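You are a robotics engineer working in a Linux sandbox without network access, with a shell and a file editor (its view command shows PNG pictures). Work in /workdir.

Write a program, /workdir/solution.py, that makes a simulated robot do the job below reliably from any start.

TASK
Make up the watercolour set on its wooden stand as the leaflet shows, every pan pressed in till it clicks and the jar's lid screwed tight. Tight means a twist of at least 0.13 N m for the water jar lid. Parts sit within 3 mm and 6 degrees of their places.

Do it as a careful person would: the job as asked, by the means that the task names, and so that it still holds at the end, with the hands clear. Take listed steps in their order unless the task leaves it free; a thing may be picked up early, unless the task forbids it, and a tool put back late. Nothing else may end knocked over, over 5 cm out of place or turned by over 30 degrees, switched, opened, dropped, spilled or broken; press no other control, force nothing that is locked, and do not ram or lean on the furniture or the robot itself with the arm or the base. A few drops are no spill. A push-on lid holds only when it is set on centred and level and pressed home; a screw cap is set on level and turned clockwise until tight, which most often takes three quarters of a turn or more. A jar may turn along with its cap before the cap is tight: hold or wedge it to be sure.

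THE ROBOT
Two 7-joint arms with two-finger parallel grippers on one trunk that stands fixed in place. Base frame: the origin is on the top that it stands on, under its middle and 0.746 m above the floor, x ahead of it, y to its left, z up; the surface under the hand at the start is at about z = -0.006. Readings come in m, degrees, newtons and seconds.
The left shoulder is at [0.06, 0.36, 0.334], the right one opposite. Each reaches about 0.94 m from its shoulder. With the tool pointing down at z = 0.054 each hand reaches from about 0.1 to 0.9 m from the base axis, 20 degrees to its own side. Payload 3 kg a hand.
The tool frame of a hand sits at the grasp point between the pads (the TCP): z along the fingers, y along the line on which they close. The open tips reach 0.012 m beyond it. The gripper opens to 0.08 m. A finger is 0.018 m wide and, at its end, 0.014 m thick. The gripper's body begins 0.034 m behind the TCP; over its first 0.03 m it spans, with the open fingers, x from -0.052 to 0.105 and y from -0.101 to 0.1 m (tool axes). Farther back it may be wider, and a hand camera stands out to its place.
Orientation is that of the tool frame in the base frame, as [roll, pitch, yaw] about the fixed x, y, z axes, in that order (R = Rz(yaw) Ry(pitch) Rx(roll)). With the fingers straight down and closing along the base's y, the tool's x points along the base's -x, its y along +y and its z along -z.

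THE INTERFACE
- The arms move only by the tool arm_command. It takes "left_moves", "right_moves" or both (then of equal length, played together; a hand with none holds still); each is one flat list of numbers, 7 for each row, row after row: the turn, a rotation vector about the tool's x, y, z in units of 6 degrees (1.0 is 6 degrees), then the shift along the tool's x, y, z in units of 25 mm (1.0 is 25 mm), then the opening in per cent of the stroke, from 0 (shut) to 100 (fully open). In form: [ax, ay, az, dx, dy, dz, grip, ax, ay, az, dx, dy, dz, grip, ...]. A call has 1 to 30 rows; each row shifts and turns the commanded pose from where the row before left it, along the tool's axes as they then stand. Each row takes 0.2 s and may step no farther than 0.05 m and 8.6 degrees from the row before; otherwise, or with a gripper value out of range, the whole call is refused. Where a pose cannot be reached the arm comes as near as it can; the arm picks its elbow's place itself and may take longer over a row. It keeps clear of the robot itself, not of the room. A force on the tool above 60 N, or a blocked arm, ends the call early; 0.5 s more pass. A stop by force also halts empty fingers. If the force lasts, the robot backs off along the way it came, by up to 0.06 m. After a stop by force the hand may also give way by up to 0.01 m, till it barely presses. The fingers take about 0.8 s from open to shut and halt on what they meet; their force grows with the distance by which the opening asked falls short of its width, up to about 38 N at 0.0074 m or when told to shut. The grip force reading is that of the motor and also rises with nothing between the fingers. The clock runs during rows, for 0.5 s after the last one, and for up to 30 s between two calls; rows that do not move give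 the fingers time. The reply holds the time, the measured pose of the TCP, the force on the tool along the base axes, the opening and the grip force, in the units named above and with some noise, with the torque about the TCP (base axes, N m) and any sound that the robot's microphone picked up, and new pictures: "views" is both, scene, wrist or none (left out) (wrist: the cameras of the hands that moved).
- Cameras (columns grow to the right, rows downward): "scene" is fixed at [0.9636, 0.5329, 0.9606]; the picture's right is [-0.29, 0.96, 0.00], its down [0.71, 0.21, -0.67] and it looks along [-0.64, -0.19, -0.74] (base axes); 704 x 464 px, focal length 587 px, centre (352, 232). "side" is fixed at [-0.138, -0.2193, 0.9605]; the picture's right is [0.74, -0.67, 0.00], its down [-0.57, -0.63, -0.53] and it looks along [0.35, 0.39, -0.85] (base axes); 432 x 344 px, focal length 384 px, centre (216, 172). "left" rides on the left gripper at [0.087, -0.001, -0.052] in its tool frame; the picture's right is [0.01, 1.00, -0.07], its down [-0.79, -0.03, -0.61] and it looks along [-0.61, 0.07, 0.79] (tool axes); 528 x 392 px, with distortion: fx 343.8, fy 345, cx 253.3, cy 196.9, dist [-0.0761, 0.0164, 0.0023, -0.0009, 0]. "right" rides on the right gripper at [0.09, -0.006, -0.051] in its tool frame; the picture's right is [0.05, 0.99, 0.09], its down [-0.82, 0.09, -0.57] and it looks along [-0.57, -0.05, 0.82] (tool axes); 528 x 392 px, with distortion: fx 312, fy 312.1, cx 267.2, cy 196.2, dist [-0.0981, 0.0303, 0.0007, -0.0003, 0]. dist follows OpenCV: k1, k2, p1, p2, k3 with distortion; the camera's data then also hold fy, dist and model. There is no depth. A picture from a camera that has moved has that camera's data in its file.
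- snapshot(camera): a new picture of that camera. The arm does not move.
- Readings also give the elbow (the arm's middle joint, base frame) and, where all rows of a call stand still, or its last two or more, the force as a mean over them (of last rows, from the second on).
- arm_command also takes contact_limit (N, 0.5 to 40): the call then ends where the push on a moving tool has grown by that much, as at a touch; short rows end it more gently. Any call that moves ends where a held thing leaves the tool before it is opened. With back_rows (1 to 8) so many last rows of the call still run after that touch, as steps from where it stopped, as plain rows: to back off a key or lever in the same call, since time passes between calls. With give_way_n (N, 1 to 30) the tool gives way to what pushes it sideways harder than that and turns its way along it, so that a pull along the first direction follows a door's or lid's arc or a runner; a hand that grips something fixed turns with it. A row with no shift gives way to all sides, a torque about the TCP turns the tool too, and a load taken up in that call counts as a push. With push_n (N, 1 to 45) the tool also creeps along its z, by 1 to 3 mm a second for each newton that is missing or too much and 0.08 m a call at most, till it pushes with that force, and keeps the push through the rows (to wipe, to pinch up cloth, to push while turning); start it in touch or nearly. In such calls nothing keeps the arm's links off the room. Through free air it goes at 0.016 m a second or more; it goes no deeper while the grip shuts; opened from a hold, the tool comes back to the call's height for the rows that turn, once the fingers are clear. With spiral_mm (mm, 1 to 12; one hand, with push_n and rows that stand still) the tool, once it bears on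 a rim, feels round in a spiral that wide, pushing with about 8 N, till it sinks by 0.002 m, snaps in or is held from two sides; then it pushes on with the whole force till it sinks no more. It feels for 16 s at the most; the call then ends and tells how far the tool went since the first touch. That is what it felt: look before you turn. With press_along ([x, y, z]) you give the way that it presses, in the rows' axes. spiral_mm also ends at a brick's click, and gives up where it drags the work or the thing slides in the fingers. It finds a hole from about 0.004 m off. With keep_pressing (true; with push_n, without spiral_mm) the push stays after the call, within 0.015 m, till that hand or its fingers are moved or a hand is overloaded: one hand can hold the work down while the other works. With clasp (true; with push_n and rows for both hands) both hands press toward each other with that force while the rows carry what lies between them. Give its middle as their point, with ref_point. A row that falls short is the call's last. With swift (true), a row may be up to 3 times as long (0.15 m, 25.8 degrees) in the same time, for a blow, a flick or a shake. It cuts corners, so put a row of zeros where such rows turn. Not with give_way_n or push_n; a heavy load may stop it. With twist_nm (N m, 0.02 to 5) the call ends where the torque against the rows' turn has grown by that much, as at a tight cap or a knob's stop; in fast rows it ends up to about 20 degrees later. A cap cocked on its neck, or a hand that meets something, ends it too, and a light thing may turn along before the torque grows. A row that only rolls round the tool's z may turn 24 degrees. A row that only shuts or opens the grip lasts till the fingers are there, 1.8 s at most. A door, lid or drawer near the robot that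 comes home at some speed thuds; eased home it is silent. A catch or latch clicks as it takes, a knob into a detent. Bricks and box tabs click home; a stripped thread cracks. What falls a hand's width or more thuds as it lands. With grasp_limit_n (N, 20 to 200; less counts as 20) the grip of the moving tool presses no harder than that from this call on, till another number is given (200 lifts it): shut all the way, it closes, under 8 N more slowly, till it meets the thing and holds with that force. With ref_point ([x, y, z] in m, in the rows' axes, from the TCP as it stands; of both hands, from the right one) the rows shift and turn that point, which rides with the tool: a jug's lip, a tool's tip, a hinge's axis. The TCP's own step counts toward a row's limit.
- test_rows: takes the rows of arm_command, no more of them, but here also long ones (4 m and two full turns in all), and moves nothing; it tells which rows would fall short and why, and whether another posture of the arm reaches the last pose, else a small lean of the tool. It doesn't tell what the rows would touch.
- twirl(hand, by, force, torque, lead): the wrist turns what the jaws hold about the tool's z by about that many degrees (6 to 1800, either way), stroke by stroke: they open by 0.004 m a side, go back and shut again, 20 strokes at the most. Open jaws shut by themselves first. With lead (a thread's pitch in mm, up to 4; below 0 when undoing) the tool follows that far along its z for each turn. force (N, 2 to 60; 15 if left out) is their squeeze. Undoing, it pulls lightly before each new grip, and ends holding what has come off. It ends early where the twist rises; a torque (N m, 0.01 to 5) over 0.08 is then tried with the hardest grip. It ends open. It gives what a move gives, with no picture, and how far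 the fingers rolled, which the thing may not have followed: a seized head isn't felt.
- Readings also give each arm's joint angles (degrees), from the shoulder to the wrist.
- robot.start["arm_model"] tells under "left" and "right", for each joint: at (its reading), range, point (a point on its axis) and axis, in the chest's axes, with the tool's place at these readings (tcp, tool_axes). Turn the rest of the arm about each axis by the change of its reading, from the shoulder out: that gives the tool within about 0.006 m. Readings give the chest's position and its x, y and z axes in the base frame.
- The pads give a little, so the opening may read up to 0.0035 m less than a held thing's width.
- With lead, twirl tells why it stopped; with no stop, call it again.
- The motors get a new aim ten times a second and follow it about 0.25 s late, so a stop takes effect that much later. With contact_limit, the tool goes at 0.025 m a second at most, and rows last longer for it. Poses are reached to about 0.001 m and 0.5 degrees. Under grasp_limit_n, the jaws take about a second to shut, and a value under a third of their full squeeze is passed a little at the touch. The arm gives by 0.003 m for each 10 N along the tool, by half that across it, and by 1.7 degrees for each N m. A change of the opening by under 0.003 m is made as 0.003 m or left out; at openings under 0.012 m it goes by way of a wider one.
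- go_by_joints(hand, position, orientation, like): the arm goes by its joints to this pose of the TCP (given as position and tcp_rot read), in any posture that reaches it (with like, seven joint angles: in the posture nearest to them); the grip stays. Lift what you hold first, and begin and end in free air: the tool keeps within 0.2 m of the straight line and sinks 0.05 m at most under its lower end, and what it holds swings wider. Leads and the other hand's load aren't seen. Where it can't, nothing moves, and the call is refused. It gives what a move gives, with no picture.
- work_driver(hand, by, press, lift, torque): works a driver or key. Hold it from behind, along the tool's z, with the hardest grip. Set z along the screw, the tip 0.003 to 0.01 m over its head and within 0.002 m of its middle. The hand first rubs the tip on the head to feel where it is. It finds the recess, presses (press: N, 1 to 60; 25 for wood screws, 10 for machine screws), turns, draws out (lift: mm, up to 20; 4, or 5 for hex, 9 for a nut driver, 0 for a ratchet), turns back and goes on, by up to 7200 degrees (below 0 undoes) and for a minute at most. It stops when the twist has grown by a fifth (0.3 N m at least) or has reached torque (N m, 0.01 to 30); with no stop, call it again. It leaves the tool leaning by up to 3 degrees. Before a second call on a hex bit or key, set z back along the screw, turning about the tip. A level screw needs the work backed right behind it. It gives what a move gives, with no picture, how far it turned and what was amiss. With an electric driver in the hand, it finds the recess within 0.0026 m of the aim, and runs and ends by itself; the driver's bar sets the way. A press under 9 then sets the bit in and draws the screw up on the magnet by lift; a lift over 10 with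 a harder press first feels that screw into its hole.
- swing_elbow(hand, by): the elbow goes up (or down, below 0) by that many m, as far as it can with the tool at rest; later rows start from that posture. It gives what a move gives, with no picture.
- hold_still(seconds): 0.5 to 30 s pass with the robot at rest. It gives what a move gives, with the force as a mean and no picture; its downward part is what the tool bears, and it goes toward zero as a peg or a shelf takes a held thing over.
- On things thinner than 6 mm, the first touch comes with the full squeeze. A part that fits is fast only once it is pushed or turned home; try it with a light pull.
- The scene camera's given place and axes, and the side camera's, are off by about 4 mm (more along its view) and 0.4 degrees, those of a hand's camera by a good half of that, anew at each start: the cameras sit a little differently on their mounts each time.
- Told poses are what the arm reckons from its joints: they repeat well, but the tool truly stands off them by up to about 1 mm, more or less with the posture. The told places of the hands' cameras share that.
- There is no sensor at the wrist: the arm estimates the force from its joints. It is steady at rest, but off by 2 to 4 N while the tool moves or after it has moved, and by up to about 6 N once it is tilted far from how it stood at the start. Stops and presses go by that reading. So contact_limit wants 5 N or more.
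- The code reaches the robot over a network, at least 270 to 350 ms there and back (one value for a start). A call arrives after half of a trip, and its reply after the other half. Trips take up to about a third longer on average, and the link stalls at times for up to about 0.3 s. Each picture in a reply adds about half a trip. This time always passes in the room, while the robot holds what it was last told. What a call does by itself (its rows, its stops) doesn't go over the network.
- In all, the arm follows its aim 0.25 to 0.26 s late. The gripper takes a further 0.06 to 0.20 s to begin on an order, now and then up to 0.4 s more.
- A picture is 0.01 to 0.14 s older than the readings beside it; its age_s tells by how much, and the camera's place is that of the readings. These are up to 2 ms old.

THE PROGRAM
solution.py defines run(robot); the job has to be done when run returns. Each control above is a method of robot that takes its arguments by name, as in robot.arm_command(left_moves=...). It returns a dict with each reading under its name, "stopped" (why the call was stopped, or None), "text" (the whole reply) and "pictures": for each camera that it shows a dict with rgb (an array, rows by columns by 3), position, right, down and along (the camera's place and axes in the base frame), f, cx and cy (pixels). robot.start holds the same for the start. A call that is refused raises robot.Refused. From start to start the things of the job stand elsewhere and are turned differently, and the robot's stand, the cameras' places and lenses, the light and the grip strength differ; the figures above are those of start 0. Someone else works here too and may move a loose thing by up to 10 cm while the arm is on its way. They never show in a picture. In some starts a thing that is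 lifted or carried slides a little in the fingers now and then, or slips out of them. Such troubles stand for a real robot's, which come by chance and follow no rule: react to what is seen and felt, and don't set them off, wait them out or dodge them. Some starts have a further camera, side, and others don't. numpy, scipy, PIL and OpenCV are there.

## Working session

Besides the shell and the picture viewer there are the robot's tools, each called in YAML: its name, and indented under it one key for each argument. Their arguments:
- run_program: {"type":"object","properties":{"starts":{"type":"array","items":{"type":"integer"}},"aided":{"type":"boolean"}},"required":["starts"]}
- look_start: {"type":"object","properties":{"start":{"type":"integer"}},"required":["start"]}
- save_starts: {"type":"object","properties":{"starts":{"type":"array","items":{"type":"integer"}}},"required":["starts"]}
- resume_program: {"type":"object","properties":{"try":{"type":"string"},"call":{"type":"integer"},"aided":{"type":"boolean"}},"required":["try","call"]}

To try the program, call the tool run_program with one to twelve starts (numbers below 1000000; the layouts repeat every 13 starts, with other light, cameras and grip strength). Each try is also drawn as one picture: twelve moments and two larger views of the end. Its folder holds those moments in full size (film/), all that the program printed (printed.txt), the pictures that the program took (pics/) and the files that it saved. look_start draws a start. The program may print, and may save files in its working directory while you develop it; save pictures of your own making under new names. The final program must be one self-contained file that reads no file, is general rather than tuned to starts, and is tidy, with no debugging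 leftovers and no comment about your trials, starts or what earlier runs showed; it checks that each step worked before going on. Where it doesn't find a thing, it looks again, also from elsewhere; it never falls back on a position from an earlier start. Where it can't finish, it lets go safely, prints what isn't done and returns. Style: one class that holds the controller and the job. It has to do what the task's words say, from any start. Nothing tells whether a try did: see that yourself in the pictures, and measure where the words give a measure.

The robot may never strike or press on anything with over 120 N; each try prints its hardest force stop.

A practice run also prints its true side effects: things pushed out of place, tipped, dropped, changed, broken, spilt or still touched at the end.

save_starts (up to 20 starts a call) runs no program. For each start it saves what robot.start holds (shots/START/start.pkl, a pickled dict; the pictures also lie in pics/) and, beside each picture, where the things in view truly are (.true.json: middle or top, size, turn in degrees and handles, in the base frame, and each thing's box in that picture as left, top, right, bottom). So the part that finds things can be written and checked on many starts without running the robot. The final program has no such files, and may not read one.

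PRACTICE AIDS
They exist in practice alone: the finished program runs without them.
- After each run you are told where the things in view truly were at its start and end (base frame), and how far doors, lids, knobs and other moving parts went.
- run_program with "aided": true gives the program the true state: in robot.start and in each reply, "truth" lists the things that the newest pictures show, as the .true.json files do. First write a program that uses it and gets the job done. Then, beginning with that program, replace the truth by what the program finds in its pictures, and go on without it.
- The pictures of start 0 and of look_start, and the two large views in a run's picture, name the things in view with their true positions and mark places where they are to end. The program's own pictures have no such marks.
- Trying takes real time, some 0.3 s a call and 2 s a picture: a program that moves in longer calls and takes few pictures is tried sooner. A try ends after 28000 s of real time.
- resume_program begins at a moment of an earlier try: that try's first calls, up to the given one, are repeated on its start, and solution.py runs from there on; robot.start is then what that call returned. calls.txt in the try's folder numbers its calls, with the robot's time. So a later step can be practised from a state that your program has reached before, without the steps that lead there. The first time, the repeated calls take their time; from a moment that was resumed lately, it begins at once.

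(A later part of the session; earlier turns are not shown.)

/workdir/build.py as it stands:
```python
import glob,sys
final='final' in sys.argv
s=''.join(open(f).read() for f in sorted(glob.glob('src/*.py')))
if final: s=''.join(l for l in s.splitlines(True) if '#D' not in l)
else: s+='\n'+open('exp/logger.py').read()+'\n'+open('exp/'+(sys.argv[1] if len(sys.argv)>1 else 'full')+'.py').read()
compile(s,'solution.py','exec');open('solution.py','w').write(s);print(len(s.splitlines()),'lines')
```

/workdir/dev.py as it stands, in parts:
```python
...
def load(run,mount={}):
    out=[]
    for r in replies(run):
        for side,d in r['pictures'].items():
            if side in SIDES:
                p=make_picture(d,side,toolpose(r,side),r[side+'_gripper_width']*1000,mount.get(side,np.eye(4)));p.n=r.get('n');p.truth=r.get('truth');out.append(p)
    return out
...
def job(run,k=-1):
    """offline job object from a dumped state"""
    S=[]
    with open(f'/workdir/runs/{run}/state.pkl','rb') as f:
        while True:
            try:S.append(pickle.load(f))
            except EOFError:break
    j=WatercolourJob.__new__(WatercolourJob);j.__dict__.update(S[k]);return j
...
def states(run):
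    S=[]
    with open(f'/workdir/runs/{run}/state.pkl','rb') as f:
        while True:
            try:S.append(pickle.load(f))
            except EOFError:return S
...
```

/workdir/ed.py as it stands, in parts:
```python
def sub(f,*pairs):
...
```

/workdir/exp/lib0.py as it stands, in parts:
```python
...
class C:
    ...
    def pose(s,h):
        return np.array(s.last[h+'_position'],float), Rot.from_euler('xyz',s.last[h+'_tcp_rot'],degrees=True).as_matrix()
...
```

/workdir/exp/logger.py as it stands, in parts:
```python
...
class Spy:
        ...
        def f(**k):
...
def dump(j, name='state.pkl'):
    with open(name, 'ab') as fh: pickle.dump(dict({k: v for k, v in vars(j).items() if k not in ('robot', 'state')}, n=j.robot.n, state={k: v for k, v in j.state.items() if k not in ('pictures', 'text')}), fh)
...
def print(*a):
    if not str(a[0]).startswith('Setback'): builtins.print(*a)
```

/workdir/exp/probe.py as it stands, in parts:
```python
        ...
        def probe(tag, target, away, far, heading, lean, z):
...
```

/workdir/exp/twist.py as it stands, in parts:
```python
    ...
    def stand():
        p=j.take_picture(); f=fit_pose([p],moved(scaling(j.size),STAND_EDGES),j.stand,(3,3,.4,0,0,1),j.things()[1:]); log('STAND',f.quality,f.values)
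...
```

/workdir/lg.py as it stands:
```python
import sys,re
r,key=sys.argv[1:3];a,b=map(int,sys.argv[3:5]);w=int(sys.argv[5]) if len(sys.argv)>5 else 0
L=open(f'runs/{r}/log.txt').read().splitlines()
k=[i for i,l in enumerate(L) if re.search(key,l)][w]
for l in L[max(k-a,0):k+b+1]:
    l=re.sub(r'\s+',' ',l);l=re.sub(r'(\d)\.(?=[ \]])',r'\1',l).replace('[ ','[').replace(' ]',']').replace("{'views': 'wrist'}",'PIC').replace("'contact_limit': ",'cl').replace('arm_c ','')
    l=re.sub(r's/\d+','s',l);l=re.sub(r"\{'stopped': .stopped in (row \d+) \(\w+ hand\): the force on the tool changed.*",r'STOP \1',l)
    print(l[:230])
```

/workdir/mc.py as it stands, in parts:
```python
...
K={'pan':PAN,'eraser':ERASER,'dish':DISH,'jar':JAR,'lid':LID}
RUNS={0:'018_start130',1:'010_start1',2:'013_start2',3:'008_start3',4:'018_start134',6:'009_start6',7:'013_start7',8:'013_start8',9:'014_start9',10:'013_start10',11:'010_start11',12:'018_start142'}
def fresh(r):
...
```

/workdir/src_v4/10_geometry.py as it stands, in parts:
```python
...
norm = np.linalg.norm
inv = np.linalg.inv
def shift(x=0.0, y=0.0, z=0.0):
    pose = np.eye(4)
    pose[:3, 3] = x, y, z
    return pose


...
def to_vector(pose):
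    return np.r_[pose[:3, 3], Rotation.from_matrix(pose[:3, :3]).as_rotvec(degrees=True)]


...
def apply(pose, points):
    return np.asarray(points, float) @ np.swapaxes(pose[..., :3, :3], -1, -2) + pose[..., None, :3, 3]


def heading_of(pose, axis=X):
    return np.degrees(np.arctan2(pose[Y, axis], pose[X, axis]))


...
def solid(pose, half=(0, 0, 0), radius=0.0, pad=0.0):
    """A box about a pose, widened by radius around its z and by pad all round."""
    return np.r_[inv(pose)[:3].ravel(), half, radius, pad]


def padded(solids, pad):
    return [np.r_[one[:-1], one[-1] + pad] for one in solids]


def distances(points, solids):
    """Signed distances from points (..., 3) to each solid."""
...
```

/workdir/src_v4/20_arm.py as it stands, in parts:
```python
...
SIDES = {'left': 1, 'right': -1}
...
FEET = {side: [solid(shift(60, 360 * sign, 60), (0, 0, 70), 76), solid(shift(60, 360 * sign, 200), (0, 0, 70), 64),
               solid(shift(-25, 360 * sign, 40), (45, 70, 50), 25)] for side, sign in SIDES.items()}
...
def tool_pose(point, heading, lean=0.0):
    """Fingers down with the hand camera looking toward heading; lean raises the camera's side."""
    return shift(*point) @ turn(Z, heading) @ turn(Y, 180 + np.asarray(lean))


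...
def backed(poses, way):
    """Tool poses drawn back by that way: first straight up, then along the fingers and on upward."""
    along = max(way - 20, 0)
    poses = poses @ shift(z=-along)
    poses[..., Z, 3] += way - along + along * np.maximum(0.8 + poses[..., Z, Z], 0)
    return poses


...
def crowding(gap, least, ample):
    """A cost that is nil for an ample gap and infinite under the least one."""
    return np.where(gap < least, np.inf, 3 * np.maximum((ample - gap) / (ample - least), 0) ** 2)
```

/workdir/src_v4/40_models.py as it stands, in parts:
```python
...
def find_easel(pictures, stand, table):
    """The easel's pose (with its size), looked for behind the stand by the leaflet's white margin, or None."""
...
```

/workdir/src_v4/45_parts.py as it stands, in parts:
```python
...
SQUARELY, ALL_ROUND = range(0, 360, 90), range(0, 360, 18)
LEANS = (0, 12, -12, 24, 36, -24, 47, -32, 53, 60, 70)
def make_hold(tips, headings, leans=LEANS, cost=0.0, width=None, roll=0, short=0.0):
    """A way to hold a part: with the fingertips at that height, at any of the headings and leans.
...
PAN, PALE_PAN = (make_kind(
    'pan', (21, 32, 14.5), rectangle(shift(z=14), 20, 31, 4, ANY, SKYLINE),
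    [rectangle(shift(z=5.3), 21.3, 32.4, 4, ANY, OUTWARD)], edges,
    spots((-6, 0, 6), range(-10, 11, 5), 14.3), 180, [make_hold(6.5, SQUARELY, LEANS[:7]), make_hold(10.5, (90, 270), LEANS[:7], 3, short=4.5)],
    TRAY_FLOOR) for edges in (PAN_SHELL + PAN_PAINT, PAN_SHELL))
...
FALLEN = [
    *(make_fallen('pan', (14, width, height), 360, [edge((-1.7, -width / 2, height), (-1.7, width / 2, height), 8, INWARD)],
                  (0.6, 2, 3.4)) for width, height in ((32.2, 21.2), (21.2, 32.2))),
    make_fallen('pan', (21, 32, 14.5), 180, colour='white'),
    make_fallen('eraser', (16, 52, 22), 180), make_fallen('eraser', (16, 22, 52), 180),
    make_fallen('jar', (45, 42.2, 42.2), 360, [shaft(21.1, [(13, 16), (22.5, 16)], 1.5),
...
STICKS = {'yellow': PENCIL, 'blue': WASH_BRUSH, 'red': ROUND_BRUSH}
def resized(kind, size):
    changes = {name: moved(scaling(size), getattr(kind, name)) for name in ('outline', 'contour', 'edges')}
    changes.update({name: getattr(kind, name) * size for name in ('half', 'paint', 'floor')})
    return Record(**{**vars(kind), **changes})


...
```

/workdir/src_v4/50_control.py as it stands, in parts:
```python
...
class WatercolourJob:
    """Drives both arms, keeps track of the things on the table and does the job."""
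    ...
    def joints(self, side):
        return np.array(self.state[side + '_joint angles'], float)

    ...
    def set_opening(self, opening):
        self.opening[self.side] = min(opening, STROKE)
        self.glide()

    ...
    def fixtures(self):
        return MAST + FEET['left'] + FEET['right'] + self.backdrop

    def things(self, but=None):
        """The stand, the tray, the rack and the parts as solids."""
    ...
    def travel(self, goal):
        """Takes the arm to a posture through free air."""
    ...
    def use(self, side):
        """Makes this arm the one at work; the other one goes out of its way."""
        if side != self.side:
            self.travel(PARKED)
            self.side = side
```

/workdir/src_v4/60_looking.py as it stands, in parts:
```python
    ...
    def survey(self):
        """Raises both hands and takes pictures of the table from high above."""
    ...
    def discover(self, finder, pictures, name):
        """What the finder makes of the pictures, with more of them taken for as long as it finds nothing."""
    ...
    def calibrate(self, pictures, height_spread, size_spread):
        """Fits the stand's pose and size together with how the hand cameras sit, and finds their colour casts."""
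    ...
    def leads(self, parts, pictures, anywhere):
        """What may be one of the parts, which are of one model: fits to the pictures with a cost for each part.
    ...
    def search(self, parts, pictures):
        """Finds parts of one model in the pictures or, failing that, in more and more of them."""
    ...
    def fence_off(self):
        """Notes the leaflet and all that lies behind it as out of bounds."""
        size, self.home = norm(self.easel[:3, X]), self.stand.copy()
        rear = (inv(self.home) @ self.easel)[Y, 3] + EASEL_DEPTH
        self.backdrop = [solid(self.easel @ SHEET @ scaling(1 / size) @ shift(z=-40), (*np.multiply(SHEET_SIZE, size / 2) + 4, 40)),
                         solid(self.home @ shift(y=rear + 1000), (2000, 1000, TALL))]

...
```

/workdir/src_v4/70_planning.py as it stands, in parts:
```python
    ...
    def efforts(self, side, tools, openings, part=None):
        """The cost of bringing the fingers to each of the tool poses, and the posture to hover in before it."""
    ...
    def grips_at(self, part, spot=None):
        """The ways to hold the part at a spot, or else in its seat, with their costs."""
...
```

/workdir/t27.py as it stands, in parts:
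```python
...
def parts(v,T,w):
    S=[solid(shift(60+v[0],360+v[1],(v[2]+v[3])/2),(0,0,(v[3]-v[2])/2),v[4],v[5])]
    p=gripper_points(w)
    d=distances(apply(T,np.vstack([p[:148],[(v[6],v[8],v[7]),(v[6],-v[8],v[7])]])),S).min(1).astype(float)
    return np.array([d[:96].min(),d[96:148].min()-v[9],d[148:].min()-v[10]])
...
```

```bash
cd /workdir && cat ed.py && python - <<'E'
from ed import sub
sub('20', "PLATES = [", """BERTHS = [solid(shift(65, 360 * sign - 6, 90), (0, 0, 60), 95) for sign in SIDES.values()]  # the controller lets no hand in
PLATES = [""")
sub('70', """            margins, points = 4 * (points[:, Z] < -30), apply(track, points)
""", """            margins, camera, points = 4 * (points[:, Z] < -30), points[:, X] > 70, apply(track, points)
""", """            costs[i] += crowding(distances(points, fixtures).min(), 2, 20)
""", """            costs[i] += crowding(min(distances(points, fixtures).min(), (distances(points, BERTHS).min(2) + 11 * camera).min()), 2, 20)
""", "self.fixtures() + padded(FEET['left'] + FEET['right'], 10)", "self.fixtures()")
E
cat > exp/probe3.py <<'E'
def run(robot):
    s = WatercolourJob(Spy(robot))
    pictures = s.survey()
    s.stand, s.size = s.discover(find_stand, pictures, 'stand'); s.calibrate(pictures, 5, 0.02)
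    s.easel = s.discover(lambda some: find_easel(some, s.stand, s.table), pictures, 'leaflet'); s.fence_off()
    real = s.things; R = np.random.default_rng(int(s.table * 1e4) % 9973); out = []
    def cost(side, T, w):
        s.things = lambda but=None: [solid(shift(3000))]
        try: c, q = s.efforts(side, T, [w] * len(T))
        finally: s.things = real
        return c, q
    for side in SIDES:
        s.use(side)
        for what, c0, span, n in (('own', (60, 360 * SIDES[side]), 110, 25), ('mast', (0, 0), 110, 35), ('other', (60, -360 * SIDES[side]), 110, 35)):
            done = 0
            for k in range(900):
                if done == n: break
                a, z, lean, h, w = R.uniform(-span, span), R.uniform(10, 45), R.choice(LEANS), R.uniform(0, 360), R.choice([0, 25, 37, 52])
                u = np.array([np.cos(np.radians(a)), np.sin(np.radians(a)), 0])
                at = lambda r: tool_pose(np.r_[c0, z] + r * u, h, lean)
                if not np.isfinite(cost(side, at(230)[None], w)[0][0]): continue
                lo, hi = 40, 230
                for _ in range(7):
                    r = (lo + hi) / 2
                    if np.isfinite(cost(side, at(r)[None], w)[0][0]): hi = r
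                    else: lo = r
                c, q = cost(side, at(hi)[None], w)
                try:
                    s.travel(q[0]); s.set_opening(w)
                except RuntimeError as e:
                    out.append((side, what, at(hi), u, w, c[0], q[0], 'TRAVEL ' + str(e))); continue
                goals = [backed(at(hi + 30), 60), backed(at(hi + 30), 20)] + [at(hi + d) for d in range(30, -46, -3)]
                rows, here = [], s.aim[side]
                for g in goals:
                    v = to_vector(inv(here) @ g); rows += [*v[3:] / 6, *v[:3] / 25, w / .8]; here = g
                t = robot.test_rows(**{side + '_moves': [float(x) for x in rows]})['text']
                out.append((side, what, at(hi), u, w, c[0], s.joints(side), t)); done += 1
                pickle.dump(out, open('probe.pkl', 'wb'))
E
python build.py probe3
```

```text
def sub(f,*pairs):
    import glob
    f=glob.glob(f'/workdir/src/{f}*')[0];s=open(f).read()
    for a,b in zip(pairs[::2],pairs[1::2]):
        if isinstance(a,tuple):
            i=s.index(a[0]);k=s.index(a[1],i) if a[1] else len(s);s=s[:i]+b+s[k:]
        else:
            assert s.count(a)==1,(s.count(a),a);s=s.replace(a,b)
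    open(f,'w').write(s)
1741 lines
```

```bash
cd /workdir && python - <<'E'
from ed import sub
sub('70', "self.things(part) + PLATES, self.fixtures()", "self.things(part) + PLATES, self.fixtures() + padded(FEET['left'] + FEET['right'], 10)")
E
python build.py probe3
```

```text
1741 lines
```

run_program:
  starts: [157,162]
  aided: true

```text
start 157: the program ran to its end; ended at 1835 s after 1226 calls; force stops 0; side effects: none; picture: runs/025_start157/film.png
truly, at the start (base frame, m): wooden paint stand middle [0.342, -0.155, 0.009], turned -87.0 degrees; mixing dish middle [0.204, -0.336, 0.002], turned 5.0 degrees; mixing dish middle [0.225, -0.42, 0.002], turned -12.0 degrees; square water jar middle [0.269, -0.572, 0.016], turned -54.0 degrees; block eraser middle [0.327, -0.389, 0.001], turned -22.0 degrees; red round brush middle [0.511, -0.479, 0.013], turned -88.0 degrees; blue wash brush middle [0.428, -0.482, 0.013], turned -88.0 degrees; yellow sketching pencil middle [0.469, -0.478, 0.013], turned -88.0 degrees; white paint pan middle [0.293, 0.11, 0.008], turned -63.0 degrees; yellow paint pan middle [0.215, 0.128, 0.008], turned -63.0 degrees; orange paint pan middle [0.326, 0.184, 0.008], turned -63.0 degrees; red paint pan middle [0.247, 0.201, 0.008], turned -63.0 degrees; pink paint pan middle [0.169, 0.219, 0.008], turned -63.0 degrees; green paint pan middle [0.225, 0.247, 0.008], turned -63.0 degrees; blue paint pan middle [0.238, 0.082, 0.008], turned -63.0 degrees; grey paint pan middle [0.27, 0.156, 0.008], turned -63.0 degrees
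truly, at the end (base frame, m): wooden paint stand middle [0.342, -0.155, 0.009], turned -87.0 degrees; mixing dish middle [0.204, -0.336, 0.002], turned 5.0 degrees; mixing dish middle [0.225, -0.42, 0.002], turned -12.0 degrees; square water jar middle [0.269, -0.572, 0.016], turned -54.0 degrees; block eraser middle [0.327, -0.389, 0.001], turned -22.0 degrees; red round brush middle [0.511, -0.479, 0.013], turned -88.0 degrees; blue wash brush middle [0.428, -0.482, 0.013], turned -88.0 degrees; yellow sketching pencil middle [0.469, -0.478, 0.013], turned -88.0 degrees; white paint pan middle [0.293, 0.11, 0.008], turned -63.0 degrees; yellow paint pan middle [0.215, 0.128, 0.008], turned -63.0 degrees; orange paint pan middle [0.326, 0.184, 0.008], turned -63.0 degrees; red paint pan middle [0.247, 0.201, 0.008], turned -63.0 degrees; pink paint pan middle [0.169, 0.219, 0.008], turned -63.0 degrees; green paint pan middle [0.225, 0.247, 0.008], turned -63.0 degrees; blue paint pan middle [0.238, 0.082, 0.008], turned -63.0 degrees; grey paint pan middle [0.27, 0.156, 0.008], turned -63.0 degrees

start 162: the program ran to its end; ended at 1988 s after 1314 calls; force stops 0; side effects: none; picture: runs/025_start162/film.png
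truly, at the start (base frame, m): wooden paint stand middle [0.265, 0.2, 0.01], turned -84.0 degrees; mixing dish middle [0.181, -0.022, 0.003], turned -16.0 degrees; mixing dish middle [0.1, -0.091, 0.003], turned 11.0 degrees; square water jar middle [0.182, -0.118, 0.017], turned -52.0 degrees; block eraser middle [0.306, -0.056, 0.002], turned 25.0 degrees; red round brush middle [0.469, -0.077, 0.014], turned -92.0 degrees; blue wash brush middle [0.385, -0.073, 0.014], turned -92.0 degrees; yellow sketching pencil middle [0.427, -0.073, 0.014], turned -92.0 degrees; white paint pan middle [0.238, 0.433, 0.009], turned -81.0 degrees; yellow paint pan middle [0.166, 0.475, 0.009], turned -81.0 degrees; orange paint pan middle [0.293, 0.495, 0.009], turned -81.0 degrees; red paint pan middle [0.221, 0.537, 0.009], turned -81.0 degrees; pink paint pan middle [0.15, 0.579, 0.009], turned -81.0 degrees; green paint pan middle [0.213, 0.588, 0.009], turned -81.0 degrees; blue paint pan middle [0.174, 0.423, 0.009], turned -81.0 degrees; grey paint pan middle [0.23, 0.485, 0.009], turned -81.0 degrees
truly, at the end (base frame, m): wooden paint stand middle [0.265, 0.2, 0.01], turned -84.0 degrees; mixing dish middle [0.181, -0.022, 0.003], turned -16.0 degrees; mixing dish middle [0.1, -0.091, 0.003], turned 11.0 degrees; square water jar middle [0.182, -0.118, 0.017], turned -52.0 degrees; block eraser middle [0.306, -0.056, 0.002], turned 25.0 degrees; red round brush middle [0.469, -0.077, 0.014], turned -92.0 degrees; blue wash brush middle [0.385, -0.073, 0.014], turned -92.0 degrees; yellow sketching pencil middle [0.427, -0.073, 0.014], turned -92.0 degrees; white paint pan middle [0.238, 0.433, 0.009], turned -81.0 degrees; yellow paint pan middle [0.166, 0.475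, 0.009], turned -81.0 degrees; orange paint pan middle [0.293, 0.495, 0.009], turned -81.0 degrees; red paint pan middle [0.221, 0.537, 0.009], turned -81.0 degrees; pink paint pan middle [0.15, 0.579, 0.009], turned -81.0 degrees; green paint pan middle [0.213, 0.588, 0.009], turned -81.0 degrees; blue paint pan middle [0.174, 0.423, 0.009], turned -81.0 degrees; grey paint pan middle [0.23, 0.485, 0.009], turned -81.0 degrees
```

```bash
cd /workdir && cat > t28.py <<'E'
from dev import *
from collections import Counter
D=sum((pickle.load(open(f,'rb')) for f in glob.glob('runs/025_*/probe.pkl')),[])
def parse(t):
    m=re.search(r'\(row (\d+): ([^;]*); short by ([\d.]+)',t)
    return (30-3*(int(m[1])-3),m[2]) if m else (-48,'ok')
if __name__=='__main__':
  for side in SIDES:
    for what in('own','mast','other'):
        E=[d for d in D if d[:2]==(side,what)]
        T=[d for d in E if d[7].startswith('TRAVEL')];G=[parse(d[7]) for d in E if not d[7].startswith('TRAVEL')]
        print(side,what,len(E),Counter(d[7][7:] for d in T),'false ok',sum(g[0]>=0 for g in G),'/',len(G),Counter(g[1][-14:] for g in G if g[0]>=0))
        print('   ',' '.join(str(g[0])+('j' if 'joint' in g[1] else '') for g in sorted(G)))
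E
python t28.py | cut -c1-330
```

```text
left own 58 Counter({'the arm has no clear way': 5, 'the arm refuses the way': 3}) false ok 9 / 50 Counter({"e robot's body": 6, ' the shoulder)': 2, 'm this posture': 1})
    -48 -48 -48 -48 -48 -48 -48 -48 -48 -48 -27 -27 -27 -24j -24j -24 -24 -18j -18j -18j -12 -12 -12 -9 -9 -9 -9 -9 -9 -9 -6 -6 -6 -6 -6 -6 -6 -3j -3j -3 -3 3j 30j 33 33 36 36 36 36 36
left mast 80 Counter({'the arm has no clear way': 5, 'the arm refuses the way': 5}) false ok 0 / 70 Counter()
    -48 -48 -48 -48 -48 -48 -48 -48 -48 -48 -48 -48 -48 -48 -48 -48 -48 -48 -48 -48 -48 -48 -48 -48 -48 -48 -48 -48 -48 -48 -48 -48 -48 -48 -48 -48 -48 -48 -48 -48 -48 -48 -48 -48 -48 -48 -48 -48 -48 -48 -45 -42 -42 -39 -36 -36 -33 -33 -30 -30 -24 -21 -21 -15 -15 -15 -12 -9 -3 -3
left other 87 Counter({'the arm refuses the way': 16, 'the arm has no clear way': 1}) false ok 5 / 70 Counter({"e robot's body": 5})
    -48 -48 -48 -48 -48 -48 -48 -48 -48 -48 -48 -48 -48 -48 -48 -48 -48 -48 -48 -48 -48 -48 -45 -36 -30 -27 -18 -18 -15 -15 -15 -15 -15 -15 -15 -15 -12 -12 -12 -12 -12 -12 -9 -9 -9 -9 -9 -6 -6 -6 -6 -6 -6 -6 -6 -6 -6 -6 -3 -3 -3 -3 -3 -3 -3 0 0 3 3 3
right own 68 Counter({'the arm refuses the way': 11, 'the arm has no clear way': 7}) false ok 17 / 50 Counter({"e robot's body": 10, ' the shoulder)': 7})
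    -48 -48 -48 -48 -48 -48 -48 -48 -48 -48 -45j -27j -27j -27 -27 -24 -24 -21j -21 -18j -15 -15 -12j -12 -9 -6j -6 -6 -6 -6 -3 -3 -3 0j 0j 0 3 3 6 9j 30j 33j 33 33 36j 36j 36 36 36 36
right mast 74 Counter({'the arm refuses the way': 3, 'the arm has no clear way': 1}) false ok 1 / 70 Counter({' the shoulder)': 1})
    -48 -48 -48 -48 -48 -48 -48 -48 -48 -48 -48 -48 -48 -48 -48 -48 -48 -48 -48 -48 -48 -48 -48 -48 -48 -48 -48 -48 -48 -48 -48 -48 -48 -48 -48 -48 -48 -45 -45 -45 -45 -45 -45 -45 -39 -39 -39 -36 -36 -36 -36 -36 -36 -36 -30j -30 -27 -21 -21 -18 -18 -15 -15 -12 -6 -6 -6 -6 -3 33j
right other 88 Counter({'the arm refuses the way': 18}) false ok 0 / 70 Counter()
    -48 -48 -48 -48 -48 -48 -48 -48 -48 -48 -48 -48 -48 -48 -48 -48 -48 -48 -48 -48 -48 -48 -48 -48 -48 -48 -48 -48 -48 -42 -30 -24 -18 -18 -15 -15 -15 -15 -15 -15 -12 -12 -12 -12 -12 -12 -9 -9 -9 -9 -9 -9 -9 -9 -9 -9 -9 -9 -9 -6 -6 -6 -6 -6 -6 -6 -6 -6 -6 -6
```

```bash
cd /workdir && cat > t29.py <<'E'
from t28 import *
for d in D:
    side,what,T,u,w,c,q,t=d
    if (not t.startswith('TRAVEL') and parse(t)[0]>=0) or (t.startswith('TRAVEL') and (what!='other' or w==25)):
        print(side[0],what[:3],T[:3,3].round().astype(int),'az',round(np.degrees(np.arctan2(u[1],u[0]))),'h',round(heading_of(T,Y)-90),'l',round(np.degrees(np.arcsin(T[2,0]))),'w',w,'c',round(c),q.round().astype(int),t[15:22] if t.startswith('TR') else (parse(t)[0],parse(t)[1][:10]))
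E
python t29.py | tr -s ' ' | sed "s/\[ /[/g" | sort | cut -c1-150
```

```text
l mas [123 -23 44] az -10 h -68 l 53 w 25 c 7 [40 42 40 105 -12 96 22] refuses
l mas [135 28 33] az 12 h 75 l 53 w 25 c 15 [-53 47 88 168 140 7 -38] refuses
l mas [139 -116 25] az -40 h -177 l 24 w 25 c 6 [46 18 44 136 -55 46 -44] refuses
l mas [143 -146 26] az -46 h -196 l 36 w 37 c 7 [42 24 51 136 -80 54 -41] refuses
l mas [151 -88 33] az -30 h -168 l 24 w 52 c 6 [58 11 30 140 -45 44 -44] has no 
l mas [187 -75 43] az -22 h 21 l -24 w 25 c 19 [-9 -71 98 137 59 60 67] has no 
l mas [188 53 36] az 16 h -204 l 36 w 52 c 10 [2 -42 82 163 -118 -11 4] refuses
l mas [209 45 24] az 12 h -132 l 60 w 25 c 9 [56 30 36 127 -46 91 -8] has no 
l mas [60 43 31] az 36 h 38 l 36 w 37 c 11 [-22 48 88 156 136 -18 -38] has no 
l mas [80 172 34] az 65 h -94 l 47 w 0 c 6 [16 15 70 151 -17 73 10] has no 
l oth [126 -263 39] az 56 h 39 l 60 w 52 c 11 [32 34 37 122 71 41 40] (3, 'the arm wo')
l oth [138 -193 10] az 65 h -183 l -24 w 0 c 7 [54 29 20 117 18 46 -124] (0, 'the arm wo')
l oth [144 -191 36] az 64 h -9 l 24 w 37 c 7 [56 27 18 115 18 51 52] (0, 'the arm wo')
l oth [186 -300 39] az 26 h 85 l 60 w 25 c 13 [82 24 -7 127 147 34 21] (3, 'the arm wo')
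l oth [204 -331 16] az 11 h -163 l -12 w 25 c 9 [30 64 60 87 -48 59 -65] refuses
l oth [249 -309 24] az 15 h -138 l 0 w 25 c 7 [33 56 54 89 -50 61 -38] refuses
l oth [78 -138 37] az 85 h -235 l -12 w 25 c 4 [82 16 3 127 7 47 -155] refuses
l oth [99 -180 25] az 78 h -175 l -32 w 0 c 7 [61 24 13 123 37 47 -130] (3, 'the arm wo')
l own [150 476 45] az 52 h -149 l -24 w 25 c 20 [-100 -88 87 173 66 100 117] (3, 'joint 4, 7')
l own [157 192 16] az -60 h -91 l 0 w 0 c 12 [-25 -18 70 166 -138 -25 95] (30, 'joint 3 at')
l own [170 489 23] az 50 h -131 l 0 w 52 c 14 [-97 -11 40 167 -162 -22 -26] (36, 'the arm wo')
l own [172 178 22] az -58 h -43 l 0 w 25 c 12 [-31 20 103 163 137 -28 -110] has no 
l own [177 517 44] az 53 h -213 l 0 w 25 c 15 [-112 -14 50 163 -156 -28 -117] (33, 'the arm wo')
l own [214 484 11] az 39 h -169 l 12 w 37 c 55 [-40 -10 -28 173 -150 -11 -86] (36, 'the arm wo')
l own [217 479 26] az 37 h -160 l 12 w 0 c 62 [-49 -15 -8 173 -159 -14 -58] (36, 'the arm wo')
l own [23 566 40] az 100 h -236 l 12 w 25 c 17 [17 87 -97 172 76 98 -32] has no 
l own [236 288 31] az -22 h -71 l 0 w 52 c 13 [94 -16 -59 165 147 -27 -185] has no 
l own [245 387 18] az 8 h -137 l 12 w 0 c 57 [-11 -12 30 172 160 -13 82] (36, 'the arm wo')
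l own [263 423 14] az 17 h -101 l 12 w 0 c 13 [-87 -24 72 166 -142 -20 28] refuses
l own [267 348 32] az -3 h -190 l 12 w 37 c 60 [-24 -17 8 173 -150 -15 -55] (33, 'the arm ca')
l own [282 299 33] az -15 h -250 l 24 w 37 c 13 [-115 10 82 167 -140 -21 -140] refuses
l own [42 546 29] az 95 h -57 l 0 w 0 c 14 [-25 -16 -58 166 148 -26 70] refuses
l own [45 144 22] az -94 h -100 l 0 w 25 c 15 [6 19 102 162 138 -28 -133] (36, 'the arm wo')
l own [57 580 21] az 91 h -48 l -12 w 37 c 12 [22 80 -94 172 81 92 -197] has no 
l own [71 138 30] az -87 h -22 l -32 w 25 c 14 [4 -17 139 162 142 -27 -23] has no 
r mas [128 -108 40] az -40 h -20 l -24 w 37 c 13 [33 -60 88 171 56 53 79] has no 
r mas [156 35 43] az 12 h 52 l -24 w 52 c 12 [3 -16 71 169 -45 -8 70] refuses
r mas [157 -134 30] az -41 h -251 l 53 w 0 c 6 [48 17 37 141 -27 80 -2] refuses
r mas [159 -87 23] az -29 h -106 l 0 w 37 c 10 [117 -26 -62 172 -50 30 -150] (33, 'joint 4 at')
r mas [82 94 45] az 49 h -150 l 12 w 37 c 7 [68 2 21 150 -28 24 -95] refuses
r oth [196 297 24] az -25 h -232 l -12 w 25 c 6 [56 34 21 108 -3 33 -53] refuses
r oth [206 334 16] az -10 h -204 l -12 w 25 c 10 [28 68 64 87 -54 60 -56] refuses
r oth [232 356 33] az -1 h -39 l 24 w 25 c 6 [42 48 35 91 -3 40 106] refuses
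r oth [237 230 33] az -36 h -96 l -12 w 25 c 8 [38 44 43 96 -33 67 -170] refuses
r oth [245 275 13] az -25 h -133 l -12 w 25 c 9 [30 65 61 82 -50 76 -131] refuses
r oth [265 383 36] az 6 h -50 l 24 w 25 c 8 [52 47 22 86 9 38 109] refuses
r oth [266 283 22] az -21 h -110 l -12 w 25 c 9 [32 71 67 75 -59 85 -152] refuses
r oth [268 334 36] az -7 h -2 l 12 w 25 c 5 [43 55 39 76 -22 63 82] refuses
r own [105 -581 34] az -79 h 88 l -12 w 0 c 26 [-132 -44 68 172 54 58 -206] has no 
r own [122 -514 14] az -68 h -237 l -24 w 25 c 15 [-7 -38 -74 172 -48 61 -153] (9, 'joint 4, 7')
r own [123 -161 40] az 72 h 79 l 0 w 37 c 15 [-29 19 114 163 144 -31 -140] has no 
r own [124 -173 35] az 71 h -27 l 60 w 37 c 11 [96 -1 -78 167 40 69 11] (6, 'the arm wo')
r own [124 -512 30] az -67 h -233 l -24 w 0 c 17 [-6 -48 -74 172 -52 70 -151] (33, 'the arm wo')
r own [14 -575 12] az -102 h 34 l 12 w 37 c 13 [-80 -4 11 169 136 -16 118] (36, 'joint 7 at')
r own [147 -220 29] az 58 h -150 l 0 w 37 c 15 [10 -14 39 168 -158 -24 -3] (36, 'the arm wo')
r own [151 -543 17] az -64 h 9 l 24 w 37 c 15 [85 96 -78 172 79 91 -98] has no 
r own [160 -492 18] az -53 h -220 l -24 w 37 c 15 [8 -39 -73 172 -49 63 -153] (33, 'the arm wo')
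r own [162 -157 28] az 63 h -105 l -12 w 0 c 13 [117 -41 -69 172 -53 55 -153] (0, 'joint 4, 7')
r own [162 -508 15] az -56 h -245 l 0 w 0 c 12 [12 -10 -58 166 155 -21 43] refuses
r own [175 -222 21] az 50 h 4 l 0 w 52 c 15 [-16 -12 55 166 -154 -23 -170] refuses
r own [177 -257 27] az 41 h -255 l 47 w 25 c 9 [55 -5 20 167 -22 62 -11] (3, 'the arm wo')
r own [180 -553 41] az -58 h -111 l -24 w 25 c 15 [88 10 -98 168 140 -22 -41] refuses
r own [190 -453 41] az -36 h -249 l 0 w 52 c 20 [-75 -16 30 169 -162 -26 7] has no 
r own [197 -492 42] az -44 h -155 l -32 w 25 c 19 [104 74 -88 171 56 75 97] has no 
r own [201 -222 10] az 44 h -50 l -24 w 52 c 13 [88 14 -4 156 148 -31 -16] (3, 'the arm wo')
r own [201 -540 35] az -52 h -34 l -12 w 0 c 12 [-99 -15 21 171 -135 -19 94] (36, 'joint 4 at')
r own [204 -433 42] az -27 h -217 l 0 w 25 c 18 [-67 -16 31 168 -161 -27 -17] (36, 'the arm wo')
r own [218 -269 12] az 30 h -102 l 0 w 52 c 13 [104 -10 -63 166 153 -21 -11] refuses
r own [234 -479 41] az -34 h -143 l -24 w 37 c 14 [-70 -82 92 172 66 79 85] refuses
r own [235 -368 19] az -3 h -146 l 0 w 52 c 13 [58 -11 -51 167 157 -22 -5] refuses
r own [244 -266 19] az 27 h 47 l 0 w 52 c 13 [116 -19 -74 164 137 -27 -145] (0, 'joint 4, 6')
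r own [244 -281 24] az 23 h -67 l 24 w 25 c 14 [-42 12 26 157 -153 -31 -154] (0, 'the arm wo')
r own [244 -413 13] az -16 h 23 l -12 w 37 c 54 [-17 -10 -31 173 -150 -13 81] (36, 'the arm wo')
r own [245 -401 23] az -13 h -43 l 0 w 37 c 13 [61 -13 -62 165 150 -24 -110] refuses
r own [246 -433 33] az -22 h -63 l -12 w 52 c 48 [18 -12 -6 172 141 -21 -69] (33, 'joint 4 at')
r own [247 -284 15] az 22 h -220 l 0 w 37 c 11 [-66 -16 75 165 -141 -24 11] (30, 'joint 3 at')
r own [270 -267 29] az 24 h -60 l 24 w 37 c 10 [-58 -58 77 172 77 84 10] has no 
r own [274 -358 13] az 1 h 27 l -12 w 0 c 14 [35 -12 -36 169 165 -11 -193] (36, 'the arm wo')
r own [52 -588 17] az -92 h 83 l -12 w 0 c 12 [-37 -40 -74 172 -54 51 -140] refuses
r own [56 -575 10] az -91 h 27 l 12 w 0 c 13 [17 24 -105 166 -141 -19 28] has no 
r own [58 -578 42] az -91 h -23 l -24 w 52 c 13 [-22 -6 -113 163 -144 -28 34] refuses
r own [92 -180 44] az 80 h -150 l 0 w 52 c 15 [136 -17 -46 166 154 -29 85] refuses
r own [95 -528 20] az -78 h -238 l 0 w 25 c 14 [-22 -11 -47 167 159 -22 10] refuses
```

```bash
cd /workdir && python - <<'E'
from ed import sub
sub('20', "360 * sign - 6, 90", "354 * sign, 90", "[28, 174], [-164, 164], [-33, 179]", "[28, 172], [-164, 164], [-8, 179]")
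E
cat mc.py; OMP_NUM_THREADS=1 timeout 550 python mc.py 0 1 6 | cut -c1-900
```

```text
"""offline planner over moved stands: mc.py n runs..."""
from dev import *
import dev,sys,time
from chk import true_parts
dev.log=lambda *a:0
K={'pan':PAN,'eraser':ERASER,'dish':DISH,'jar':JAR,'lid':LID}
RUNS={0:'018_start130',1:'010_start1',2:'013_start2',3:'008_start3',4:'018_start134',6:'009_start6',7:'013_start7',8:'013_start8',9:'014_start9',10:'013_start10',11:'010_start11',12:'018_start142'}
def fresh(r):
    j=job(r,0);j.balked=[];T=true_parts(int(r.split('start')[1]));j.fence_off();j.held=None
    for k,p in enumerate(j.parts):
        m=STICKS[p.colour] if p.kind.long else PALE_PAN if p.name in('white pan','pink pan') else K[p.kind.name]
        p.model=m;p.kinds=[resized(q,j.size) for q in [m]+FALLEN if q.name==m.name];p.kind=p.kinds[0];p.name=p.colour+' '+m.name
        p.mirages=[];p.cocked=p.bedded=p.seated=False;p.tries=0
        c=[t for n,t in T if n==p.name]
        if c and (p.kind.long or not p.found or norm(c[0][:3,3]-p.pose[:3,3])>5 and p.kind.name=='pan'):p.pose=c[-1]
        p.pose=p.pose.copy();p.pose[2,3]=j.table+p.kind.floor+p.kind.half[2];p.found=True
        if m is LID:p.seat[2,3]=LID_FLOOR*j.size+p.kind.half[2]
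    wells=PAN_WELLS[0]+PAN_WELLS[1]
    for p,i in zip(j.parts,PAN_ORDER):p.seat[:2,3]=np.multiply(wells[i],j.size)
    tray,ts=j.support_of([p for p in j.parts if p.kind.name=='pan'],(35,35))
    rack,rs=j.support_of([p for p in j.parts if p.kind.long],(55,20));j.supports=[ts,rs]
    j.rails=[solid(rack @ shift(x * j.size, z=-15), (5, 65, 20)) for x in (-50, 50)]
    j.bare_spots=[np.r_[p.pose[:2,3],j.table] for p in j.parts if not p.kind.floor]+[tray[:3,3]]
    j.head_for=lambda *a:0
    return j
def scenario(a):
    i,seed=a;j=fresh(RUNS[i]);R=np.random.default_rng(seed+100*i);d=np.zeros(2)
    rim=rectangle(shift(z=-15),*np.multiply(BOARD,j.size),8)[:,POINT];obs=j.things()[1:4]+j.things()[6:]+j.fixtures()+[np.r_[p[:14],60,p[15:]] for p in PLATES]
    for _ in range(500*(seed>0)):
        t=R.uniform(0,7);d=R.uniform(50,100)*np.array([np.cos(t),np.sin(t)])
        if distances(apply(j.stand@shift(*d),rim),obs).min()>2 and not any(j.on_stand(shift(*-j.stand[:2,:2]@d)@p.pose) for p in j.parts):break
    else:
        if seed: return f'{i} no room'
    j.stand=j.stand@shift(*d);o=[]
    for k,p in enumerate(j.parts):
        for _ in range(3*(k not in (3,4,8,9,10) or not seed)):
            try:m=j.plan(p)
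            except RuntimeError as e: o.append(f'!!{k}:{p.kind.name}({len(j.grips_at(p,p.pose))},{len(j.grips_at(p))})');break
            j.side=m.take.side
            if m.put.cost>6 or m.take.cost>8 or m.put.spot is not None:o.append(f'{k}:{p.kind.name} {m.take.cost:.0f}/{m.put.cost:.0f}'+'V'*(m.put.spot is not None)+f'r{m.put.hold.roll}'*bool(m.put.hold.roll))
            if m.put.spot is None:break
            p.pose=m.put.spot
        p.pose=j.stand@p.seat
        try:
            if k in(0,1,2,6,11):j.hover_over(p.pose@shift(z=p.kind.half[2]+1),LEANS,0,p)
            if k==19:j.hover_over(p.pose@shift(z=-p.kind.half[2]/3),[0],54,p,sweep=(0,35,75))
        except RuntimeError:o.append(f'!!fasten{k}')
    return f'{i} {d.round()} '+' '.join(o)
if __name__=='__main__':
    from multiprocessing import Pool
    L=[int(x) for x in sys.argv[3:]] or list(RUNS)
    for s in Pool(2).imap(scenario,[(i,s) for i in L for s in range(int(sys.argv[1]),int(sys.argv[2]))]):print(s,flush=True)
6 [0. 0.] 2:pan 5/8 6:pan 10/14 7:pan 5/14
```

```bash
cd /workdir && python - <<'E'
import re
s=open('mc.py').read()
s=re.sub(r"RUNS=\{.*\}","RUNS={n%13:f'{r}_start{n}' for r,ns in(('018',(130,134,138,142)),('020',(157,158,159,161,162,163,165,166,167))) for n in ns}",s)
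a=s.index('def fresh');b=s.index('def scenario')
s=s[:a]+'''def fresh(r):
    j=job(r,0);j.balked=[];j.fence_off();j.held=None
    for k,p in enumerate(j.parts):
        m=STICKS[p.colour] if p.kind.long else PALE_PAN if p.name in('white pan','pink pan') else K[p.kind.name]
        p.model=m;p.kinds=[resized(q,j.size) for q in [m]+FALLEN if q.name==m.name];p.kind=p.kinds[0]
        p.mirages=[];p.cocked=p.bedded=p.seated=False;p.tries=0
    j.head_for=lambda *a:0
    return j
'''+s[b:]
open('mc.py','w').write(s)
E
cat > t30.py <<'E'
from mc import *
j=fresh(RUNS[6])
for k,p in enumerate(j.parts[:9]):
    if k>=6:
        for name,G in(('take',j.grips_at(p,p.pose)),('put',j.grips_at(p))):
            print(k,name,[(g.side[0],g.heading,g.lean,g.hold.tips,round(g.cost,1)) for g in sorted(G,key=lambda g:g.cost)[:8]])
    p.pose=j.stand@p.seat
E
python t30.py | sed 's/np.float64//g'
```

```text
6 take [('l', 90, 47, 6.5, (8.2)), ('l', 90, 47, 10.5, (10.7))]
6 put [('l', 90, 47, 10.5, (13.9))]
7 take [('l', 90, 47, 6.5, (2.1)), ('l', 90, 36, 6.5, (2.4)), ('l', 180, 47, 6.5, (2.6)), ('l', 180, 36, 6.5, (3.8)), ('l', 90, 36, 10.5, (4.8)), ('l', 90, 47, 10.5, (4.9)), ('l', 90, 24, 6.5, (7.2)), ('l', 270, -24, 6.5, (7.4))]
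7 put [('r', 90, 47, 10.5, (13.9)), ('l', 90, 47, 10.5, (14.0))]
8 take [('l', 90, 12, 6.5, (0.5)), ('l', 180, 12, 6.5, (0.6)), ('l', 90, 24, 6.5, (0.8)), ('l', 0, -12, 6.5, (0.8)), ('l', 180, 24, 6.5, (1.1)), ('l', 90, 36, 6.5, (1.2)), ('l', 180, 36, 6.5, (1.3)), ('l', 0, -24, 6.5, (1.4))]
8 put [('l', 0, 47, 6.5, (5.3)), ('r', 0, 47, 6.5, (7.5)), ('r', 270, -24, 10.5, (9.2)), ('r', 90, 47, 10.5, (9.7)), ('r', 0, 36, 6.5, (10.0)), ('r', 90, 36, 10.5, (10.6)), ('l', 90, 47, 10.5, (10.6)), ('l', 0, 36, 6.5, (14.0))]
```

```bash
cd /workdir && python - <<'E'
from ed import sub
sub('45', "[make_hold(6.5, SQUARELY, LEANS[:7]), make_hold(10.5, (90, 270), LEANS[:7], 3, short=4.5)]", "[make_hold(6.5, SQUARELY), make_hold(10.5, (90, 270), cost=3, short=4.5)]")
E
cat > t31.py <<'E'
from mc import *
for i in sorted(RUNS):
    j=fresh(RUNS[i]);e=inv(j.stand)@j.easel;s=norm(j.easel[:3,0])
    r=lambda p:min(norm(p[:2]-(65,354)),norm(p[:2]-(65,-354)))
    print(i,j.stand[:2,3].round(),round(heading_of(j.stand)),'size',round(j.size,3),'easel',e[:2,3].round(),round(heading_of(e)),'gap',round(e[1,3]-100*j.size),'min r pan',round(min(r(p.pose[:3,3]) for p in j.parts[:12])),'other',round(min(r(p.pose[:3,3]) for p in j.parts[12:])),'seat',round(min(r((j.stand@p.seat)[:3,3]) for p in j.parts)),'mast',round(min(norm(p.pose[:2,3]) for p in j.parts)))
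E
python t31.py; OMP_NUM_THREADS=1 timeout 560 python mc.py 0 1 | cut -c1-300
```

```text
0 [309. 179.] -92 size 1.017 easel [-74. 169.] 2 gap 67 min r pan 180 other 214 seat 183 mast 145
1 [ 343. -155.] -87 size 1.041 easel [-19. 193.] 5 gap 89 min r pan 169 other 142 seat 227 mast 249
2 [ 281. -175.] -87 size 1.049 easel [-69. 180.] 0 gap 75 min r pan 151 other 126 seat 162 mast 171
3 [ 351. -157.] -88 size 1.004 easel [-73. 147.] 4 gap 46 min r pan 168 other 143 seat 237 mast 227
4 [319. 112.] -89 size 1.069 easel [-53. 173.] -5 gap 66 min r pan 196 other 196 seat 206 mast 140
5 [ 333. -119.] -94 size 1.035 easel [-69. 122.] 10 gap 19 min r pan 165 other 145 seat 225 mast 253
6 [265. 200.] -84 size 1.049 easel [-47. 170.] -7 gap 65 min r pan 129 other 249 seat 116 mast 134
7 [ 308. -163.] -97 size 1.072 easel [-53. 181.] 1 gap 74 min r pan 184 other 125 seat 174 mast 236
8 [325. 179.] -137 size 0.972 easel [-103.  116.] 1 gap 19 min r pan 298 other 205 seat 244 mast 87
9 [ 288. -155.] -92 size 1.052 easel [ -7. 183.] -3 gap 77 min r pan 198 other 111 seat 168 mast 245
10 [280. 138.] -96 size 1.042 easel [ -0. 204.] 10 gap 100 min r pan 200 other 133 seat 175 mast 102
11 [312. -83.] -86 size 1.055 easel [-44. 189.] -3 gap 84 min r pan 170 other 140 seat 234 mast 245
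12 [352. -86.] -91 size 1.014 easel [ -5. 135.] -1 gap 33 min r pan 161 other 116 seat 264 mast 312
0 [0. 0.] 7:pan 1/7 8:pan 1/1V
4 [0. 0.] 
8 [0. 0.] 15:jar 9/6 16:pencil 0/8r20 17:wash brush 0/6r15
12 [0. 0.] 5:pan 3/2V 15:jar 2/1V
1 [0. 0.] 
2 [0. 0.] 5:pan 3/1V 10:pan 1/1V 11:pan 1/1V
3 [0. 0.] 
5 [0. 0.] 
6 [0. 0.] 2:pan 5/8 6:pan 11/14 7:pan 5/14
7 [0. 0.] 
9 [0. 0.] 5:pan 1/1V
10 [0. 0.] 
11 [0. 0.] 5:pan 2/1V 11:pan 2/1V
```

```bash
cd /workdir && cat t7.py t24.py | cut -c1-220; python lg.py 019_start146 "FAILED not found" 45 0 | grep -E "wrist|INSERT" | cut -c1-90
```

```text
from dev import *
import sys
r=sys.argv[1];j=job(r);P={p.n:p for p in load(r,j.mount)}
ims=[]
for n in map(int,sys.argv[2:]):
    im=(255*(P[n].rgb[...,::-1]/255)**.8).astype(np.uint8).copy();cv2.putText(im,str(n),(5,20),0,.6,(0,255,0),2);ims.append(im)
sheet(ims,3 if len(ims)!=4 else 2)
# 'anywhere' leads offline: jar on its side
from mc import *
r='014_start4';j=fresh(r)
S=[s for s in states(r) if s['n']<=140][-1]
for p,q in zip(j.parts,S['parts']):p.pose=q.pose
P=[p for p in load(r,j.mount) if 122<p.n<240]
print(len(P))
for k in (15,12,2):
    p=j.parts[k];p.found=False;t=time.time();o=[]
    for pic in P[:22]:
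        for f in j.leads([p],[pic],True):o.append((f.costs[0],pic.n,f.pose[:3,3].round(),f.kind.fallen,tilt_of(f.pose)))
    print(p.name,p.pose[:3,3].round(),f'{(time.time()-t)/22:.1f}s');seen=[]
    for c,n,x,fl,tl in sorted(o,key=lambda a:a[0]):
        if c<18 and len(seen)<4 and not any(norm(x-y)<8 and fl==g for y,g in seen):seen.append((x,fl));print(f'   {c:.1f} #{n} {x}','F'*fl,f'{tl:.0f}',end=';')
    print();p.found=k!=15
 INSERT pink pan (0, 0) [0.65 -0.16 0.1] [-3 0.6 0.8]
```

```bash
cd /workdir && awk '/INSERT pink/{f=1} f&&/FAILED/{exit} f' runs/019_start146/log.txt | grep -E "wrist|INSERT" | cut -c1-80
```

```text
  INSERT pink pan (0, 0) [ 0.65 -0.16  0.1 ] [-3.   0.6  0.8]
  #139 338s/352 arm_c r [ 354.6 -234.4  213.2] [-180.  -12. -150.] F [-1.  1. -1
  #141 350s/366 arm_c r [ 392.9 -218.   202.7] [-180.    0.   -0.] F [-2. -1. -1
  #143 364s/383 arm_c r [ 381.6 -218.3  158.1] [-180.  -12.  -90.] F [-2. -1. -0
  #145 367s/385 arm_c r [ 384.3 -219.9  157.8] [-180.  -12. -150.] F [-2. -0.  0
  #147 382s/405 arm_c r [ 509.7 -232.2  212.6] [ 180.  -12. -120.] F [-2. -1. -0
  #149 389s/415 arm_c r [ 382.1 -217.9  158.2] [ 180.  -12. -120.] F [-1. -1. -1
  #151 392s/417 arm_c r [ 384.1 -220.9  157.6] [180. -12. 180.] F [-1.  0. -1.] 
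  #153 412s/456 arm_c r [ 364.2 -397.7  212.1] [180. -28. 180.] F [-3.  0.  0.] 
  #155 424s/473 arm_c r [ 383.1 -219.5  157.9] [ 180.  -12. -150.] F [-3. -1. -0
  #157 427s/476 arm_c r [ 382.7 -222.6  157.5] [-180.  -12.  150.] F [-2.  0. -0
  #159 445s/500 arm_c r [292.9 -50.6 213. ] [-180.  -12. -150.] F [-1. -1. -0.] 
  #161 456s/517 arm_c r [ 382.6 -219.5  157.7] [-180.  -12. -150.] F [-2. -0. -0
  #163 459s/519 arm_c r [ 383.  -223.1  157.9] [180. -12. 150.] F [-2.  0. -1.] 
  #165 491s/612 arm_c r [ 384.4 -223.1  158. ] [180. -12. 150.] F [-2.  0. -2.] 
  #167 494s/614 arm_c r [ 384.2 -219.6  158. ] [-180.  -12. -150.] F [-1. -1. -2
  #169 510s/644 arm_c r [ 508.1 -375.8  213. ] [180. -12. 150.] F [-2.  0. -0.] 
  #171 521s/655 arm_c r [492.2 -42.  212.7] [ 180.  -12. -150.] F [-2. -0.  0.] 
  #173 554s/753 arm_c r [ 384.1 -219.6  157.5] [-180.  -12. -150.] F [-1.  0.  0
  #175 558s/755 arm_c r [ 384.  -222.1  157.4] [180. -12. 150.] F [-2.  0. -0.] 
```

```bash
cd /workdir && python t7.py 019_start146 139 143 145 && cat > t32.py <<'E'
from dev import *
r='019_start146';S=[s for s in states(r) if s['n']<=138][-1];j=WatercolourJob.__new__(WatercolourJob);j.__dict__.update(S)
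P={p.n:p for p in load(r,j.mount)};p=[p for p in j.parts if p.name=='pink pan'][0]
print(p.pose[:3,3],[t for t in P[143].truth if 'pink' in t['name']])
for pics in([P[143]],[P[145]],[P[143],P[145]],[P[149],P[151]]):
    print([(round(f.costs[0],1),f.pose[:3,3].round(1),f.kind.fallen,round(f.quality,2),round(f.shown,2)) for f in j.leads([p],pics,True)])
E
python t32.py | sed 's/np.float64//g' | cut -c1-500
```

```text
[ 377.79 -221.04   27.74] [{'name': 'pink paint pan', 'centre': [0.381, -0.221, 0.026], 'size': [0.021, 0.032, 0.015], 'yaw': -173.0, 'tilt': 90, 'foot_top_z': [0.015, 0.036]}]
[((23.5), array([ 331.7, -141.6,   17.6]), False, np.float32(0.66), (0.79)), ((23.6), array([ 332.5, -121.4,   22.4]), False, np.float32(0.61), (1.0)), ((22.9), array([ 332.8, -146. ,   22.4]), False, np.float32(0.58), (1.0)), ((21.2), array([ 343.4, -145.7,   22.4]), False, np.float32(0.57), (1.0)), ((19.6), array([ 294.5, -147.5,   22.4]), False, np.float32(0.59), (1.0)), ((29.3), array([ 332.2, -118.4,   22.4]), False, np.float32(0.53), (0.81)), ((21.5), array([342.5, -94.8,  33.4]), False, n
[((17.8), array([ 334.5, -138.5,   17.6]), False, np.float32(0.77), (1.0)), ((21.2), array([ 333.7, -141.7,   22.4]), False, np.float32(0.71), (0.84)), ((22.6), array([ 284.7, -112. ,   22.4]), False, np.float32(0.56), (1.0)), ((24.6), array([ 328.1, -110.2,   22.4]), False, np.float32(0.54), (1.0)), ((19.7), array([ 285.7, -143.7,   22.4]), False, np.float32(0.63), (1.0)), ((25.2), array([329.3, -44. ,  22.4]), False, np.float32(0.74), (0.68)), ((26.6), array([329.3, -44. ,  22.4]), False, np.f
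[((24.5), array([335.1, -95. ,  33.5]), False, np.float32(0.63), (1.0)), ((27.2), array([340.2, -73.7,  18.8]), False, np.float32(0.7), (0.53)), ((14.1), array([ 381.4, -221. ,   25.5]), True, np.float32(0.83), (1.0)), ((20.4), array([ 381.3, -221. ,   25.5]), True, np.float32(0.66), (1.0)), ((27.1), array([ 336.8, -143.7,   29.9]), True, np.float32(0.67), (1.0)), ((28.0), array([ 285.9, -141.9,   24.7]), True, np.float32(0.58), (0.89)), ((28.0), array([ 337.7, -164.2,   27.4]), True, np.float32
[((22.3), array([ 335.7, -134.7,    9.5]), False, np.float32(0.68), (0.87)), ((29.3), array([283.5, -46.3,  20.7]), False, np.float32(0.55), (0.5)), ((24.1), array([ 289.2, -120.7,   30. ]), False, np.float32(0.54), (1.0)), ((29.2), array([ 340.7, -139.6,   26. ]), False, np.float32(0.5), (1.0)), ((22.9), array([ 330.6, -118.9,   29.9]), False, np.float32(0.62), (1.0)), ((23.3), array([ 331.9, -140.7,   27.3]), False, np.float32(0.6), (1.0)), ((22.9), array([ 330.6, -118.9,   29.9]), False, np.f
```

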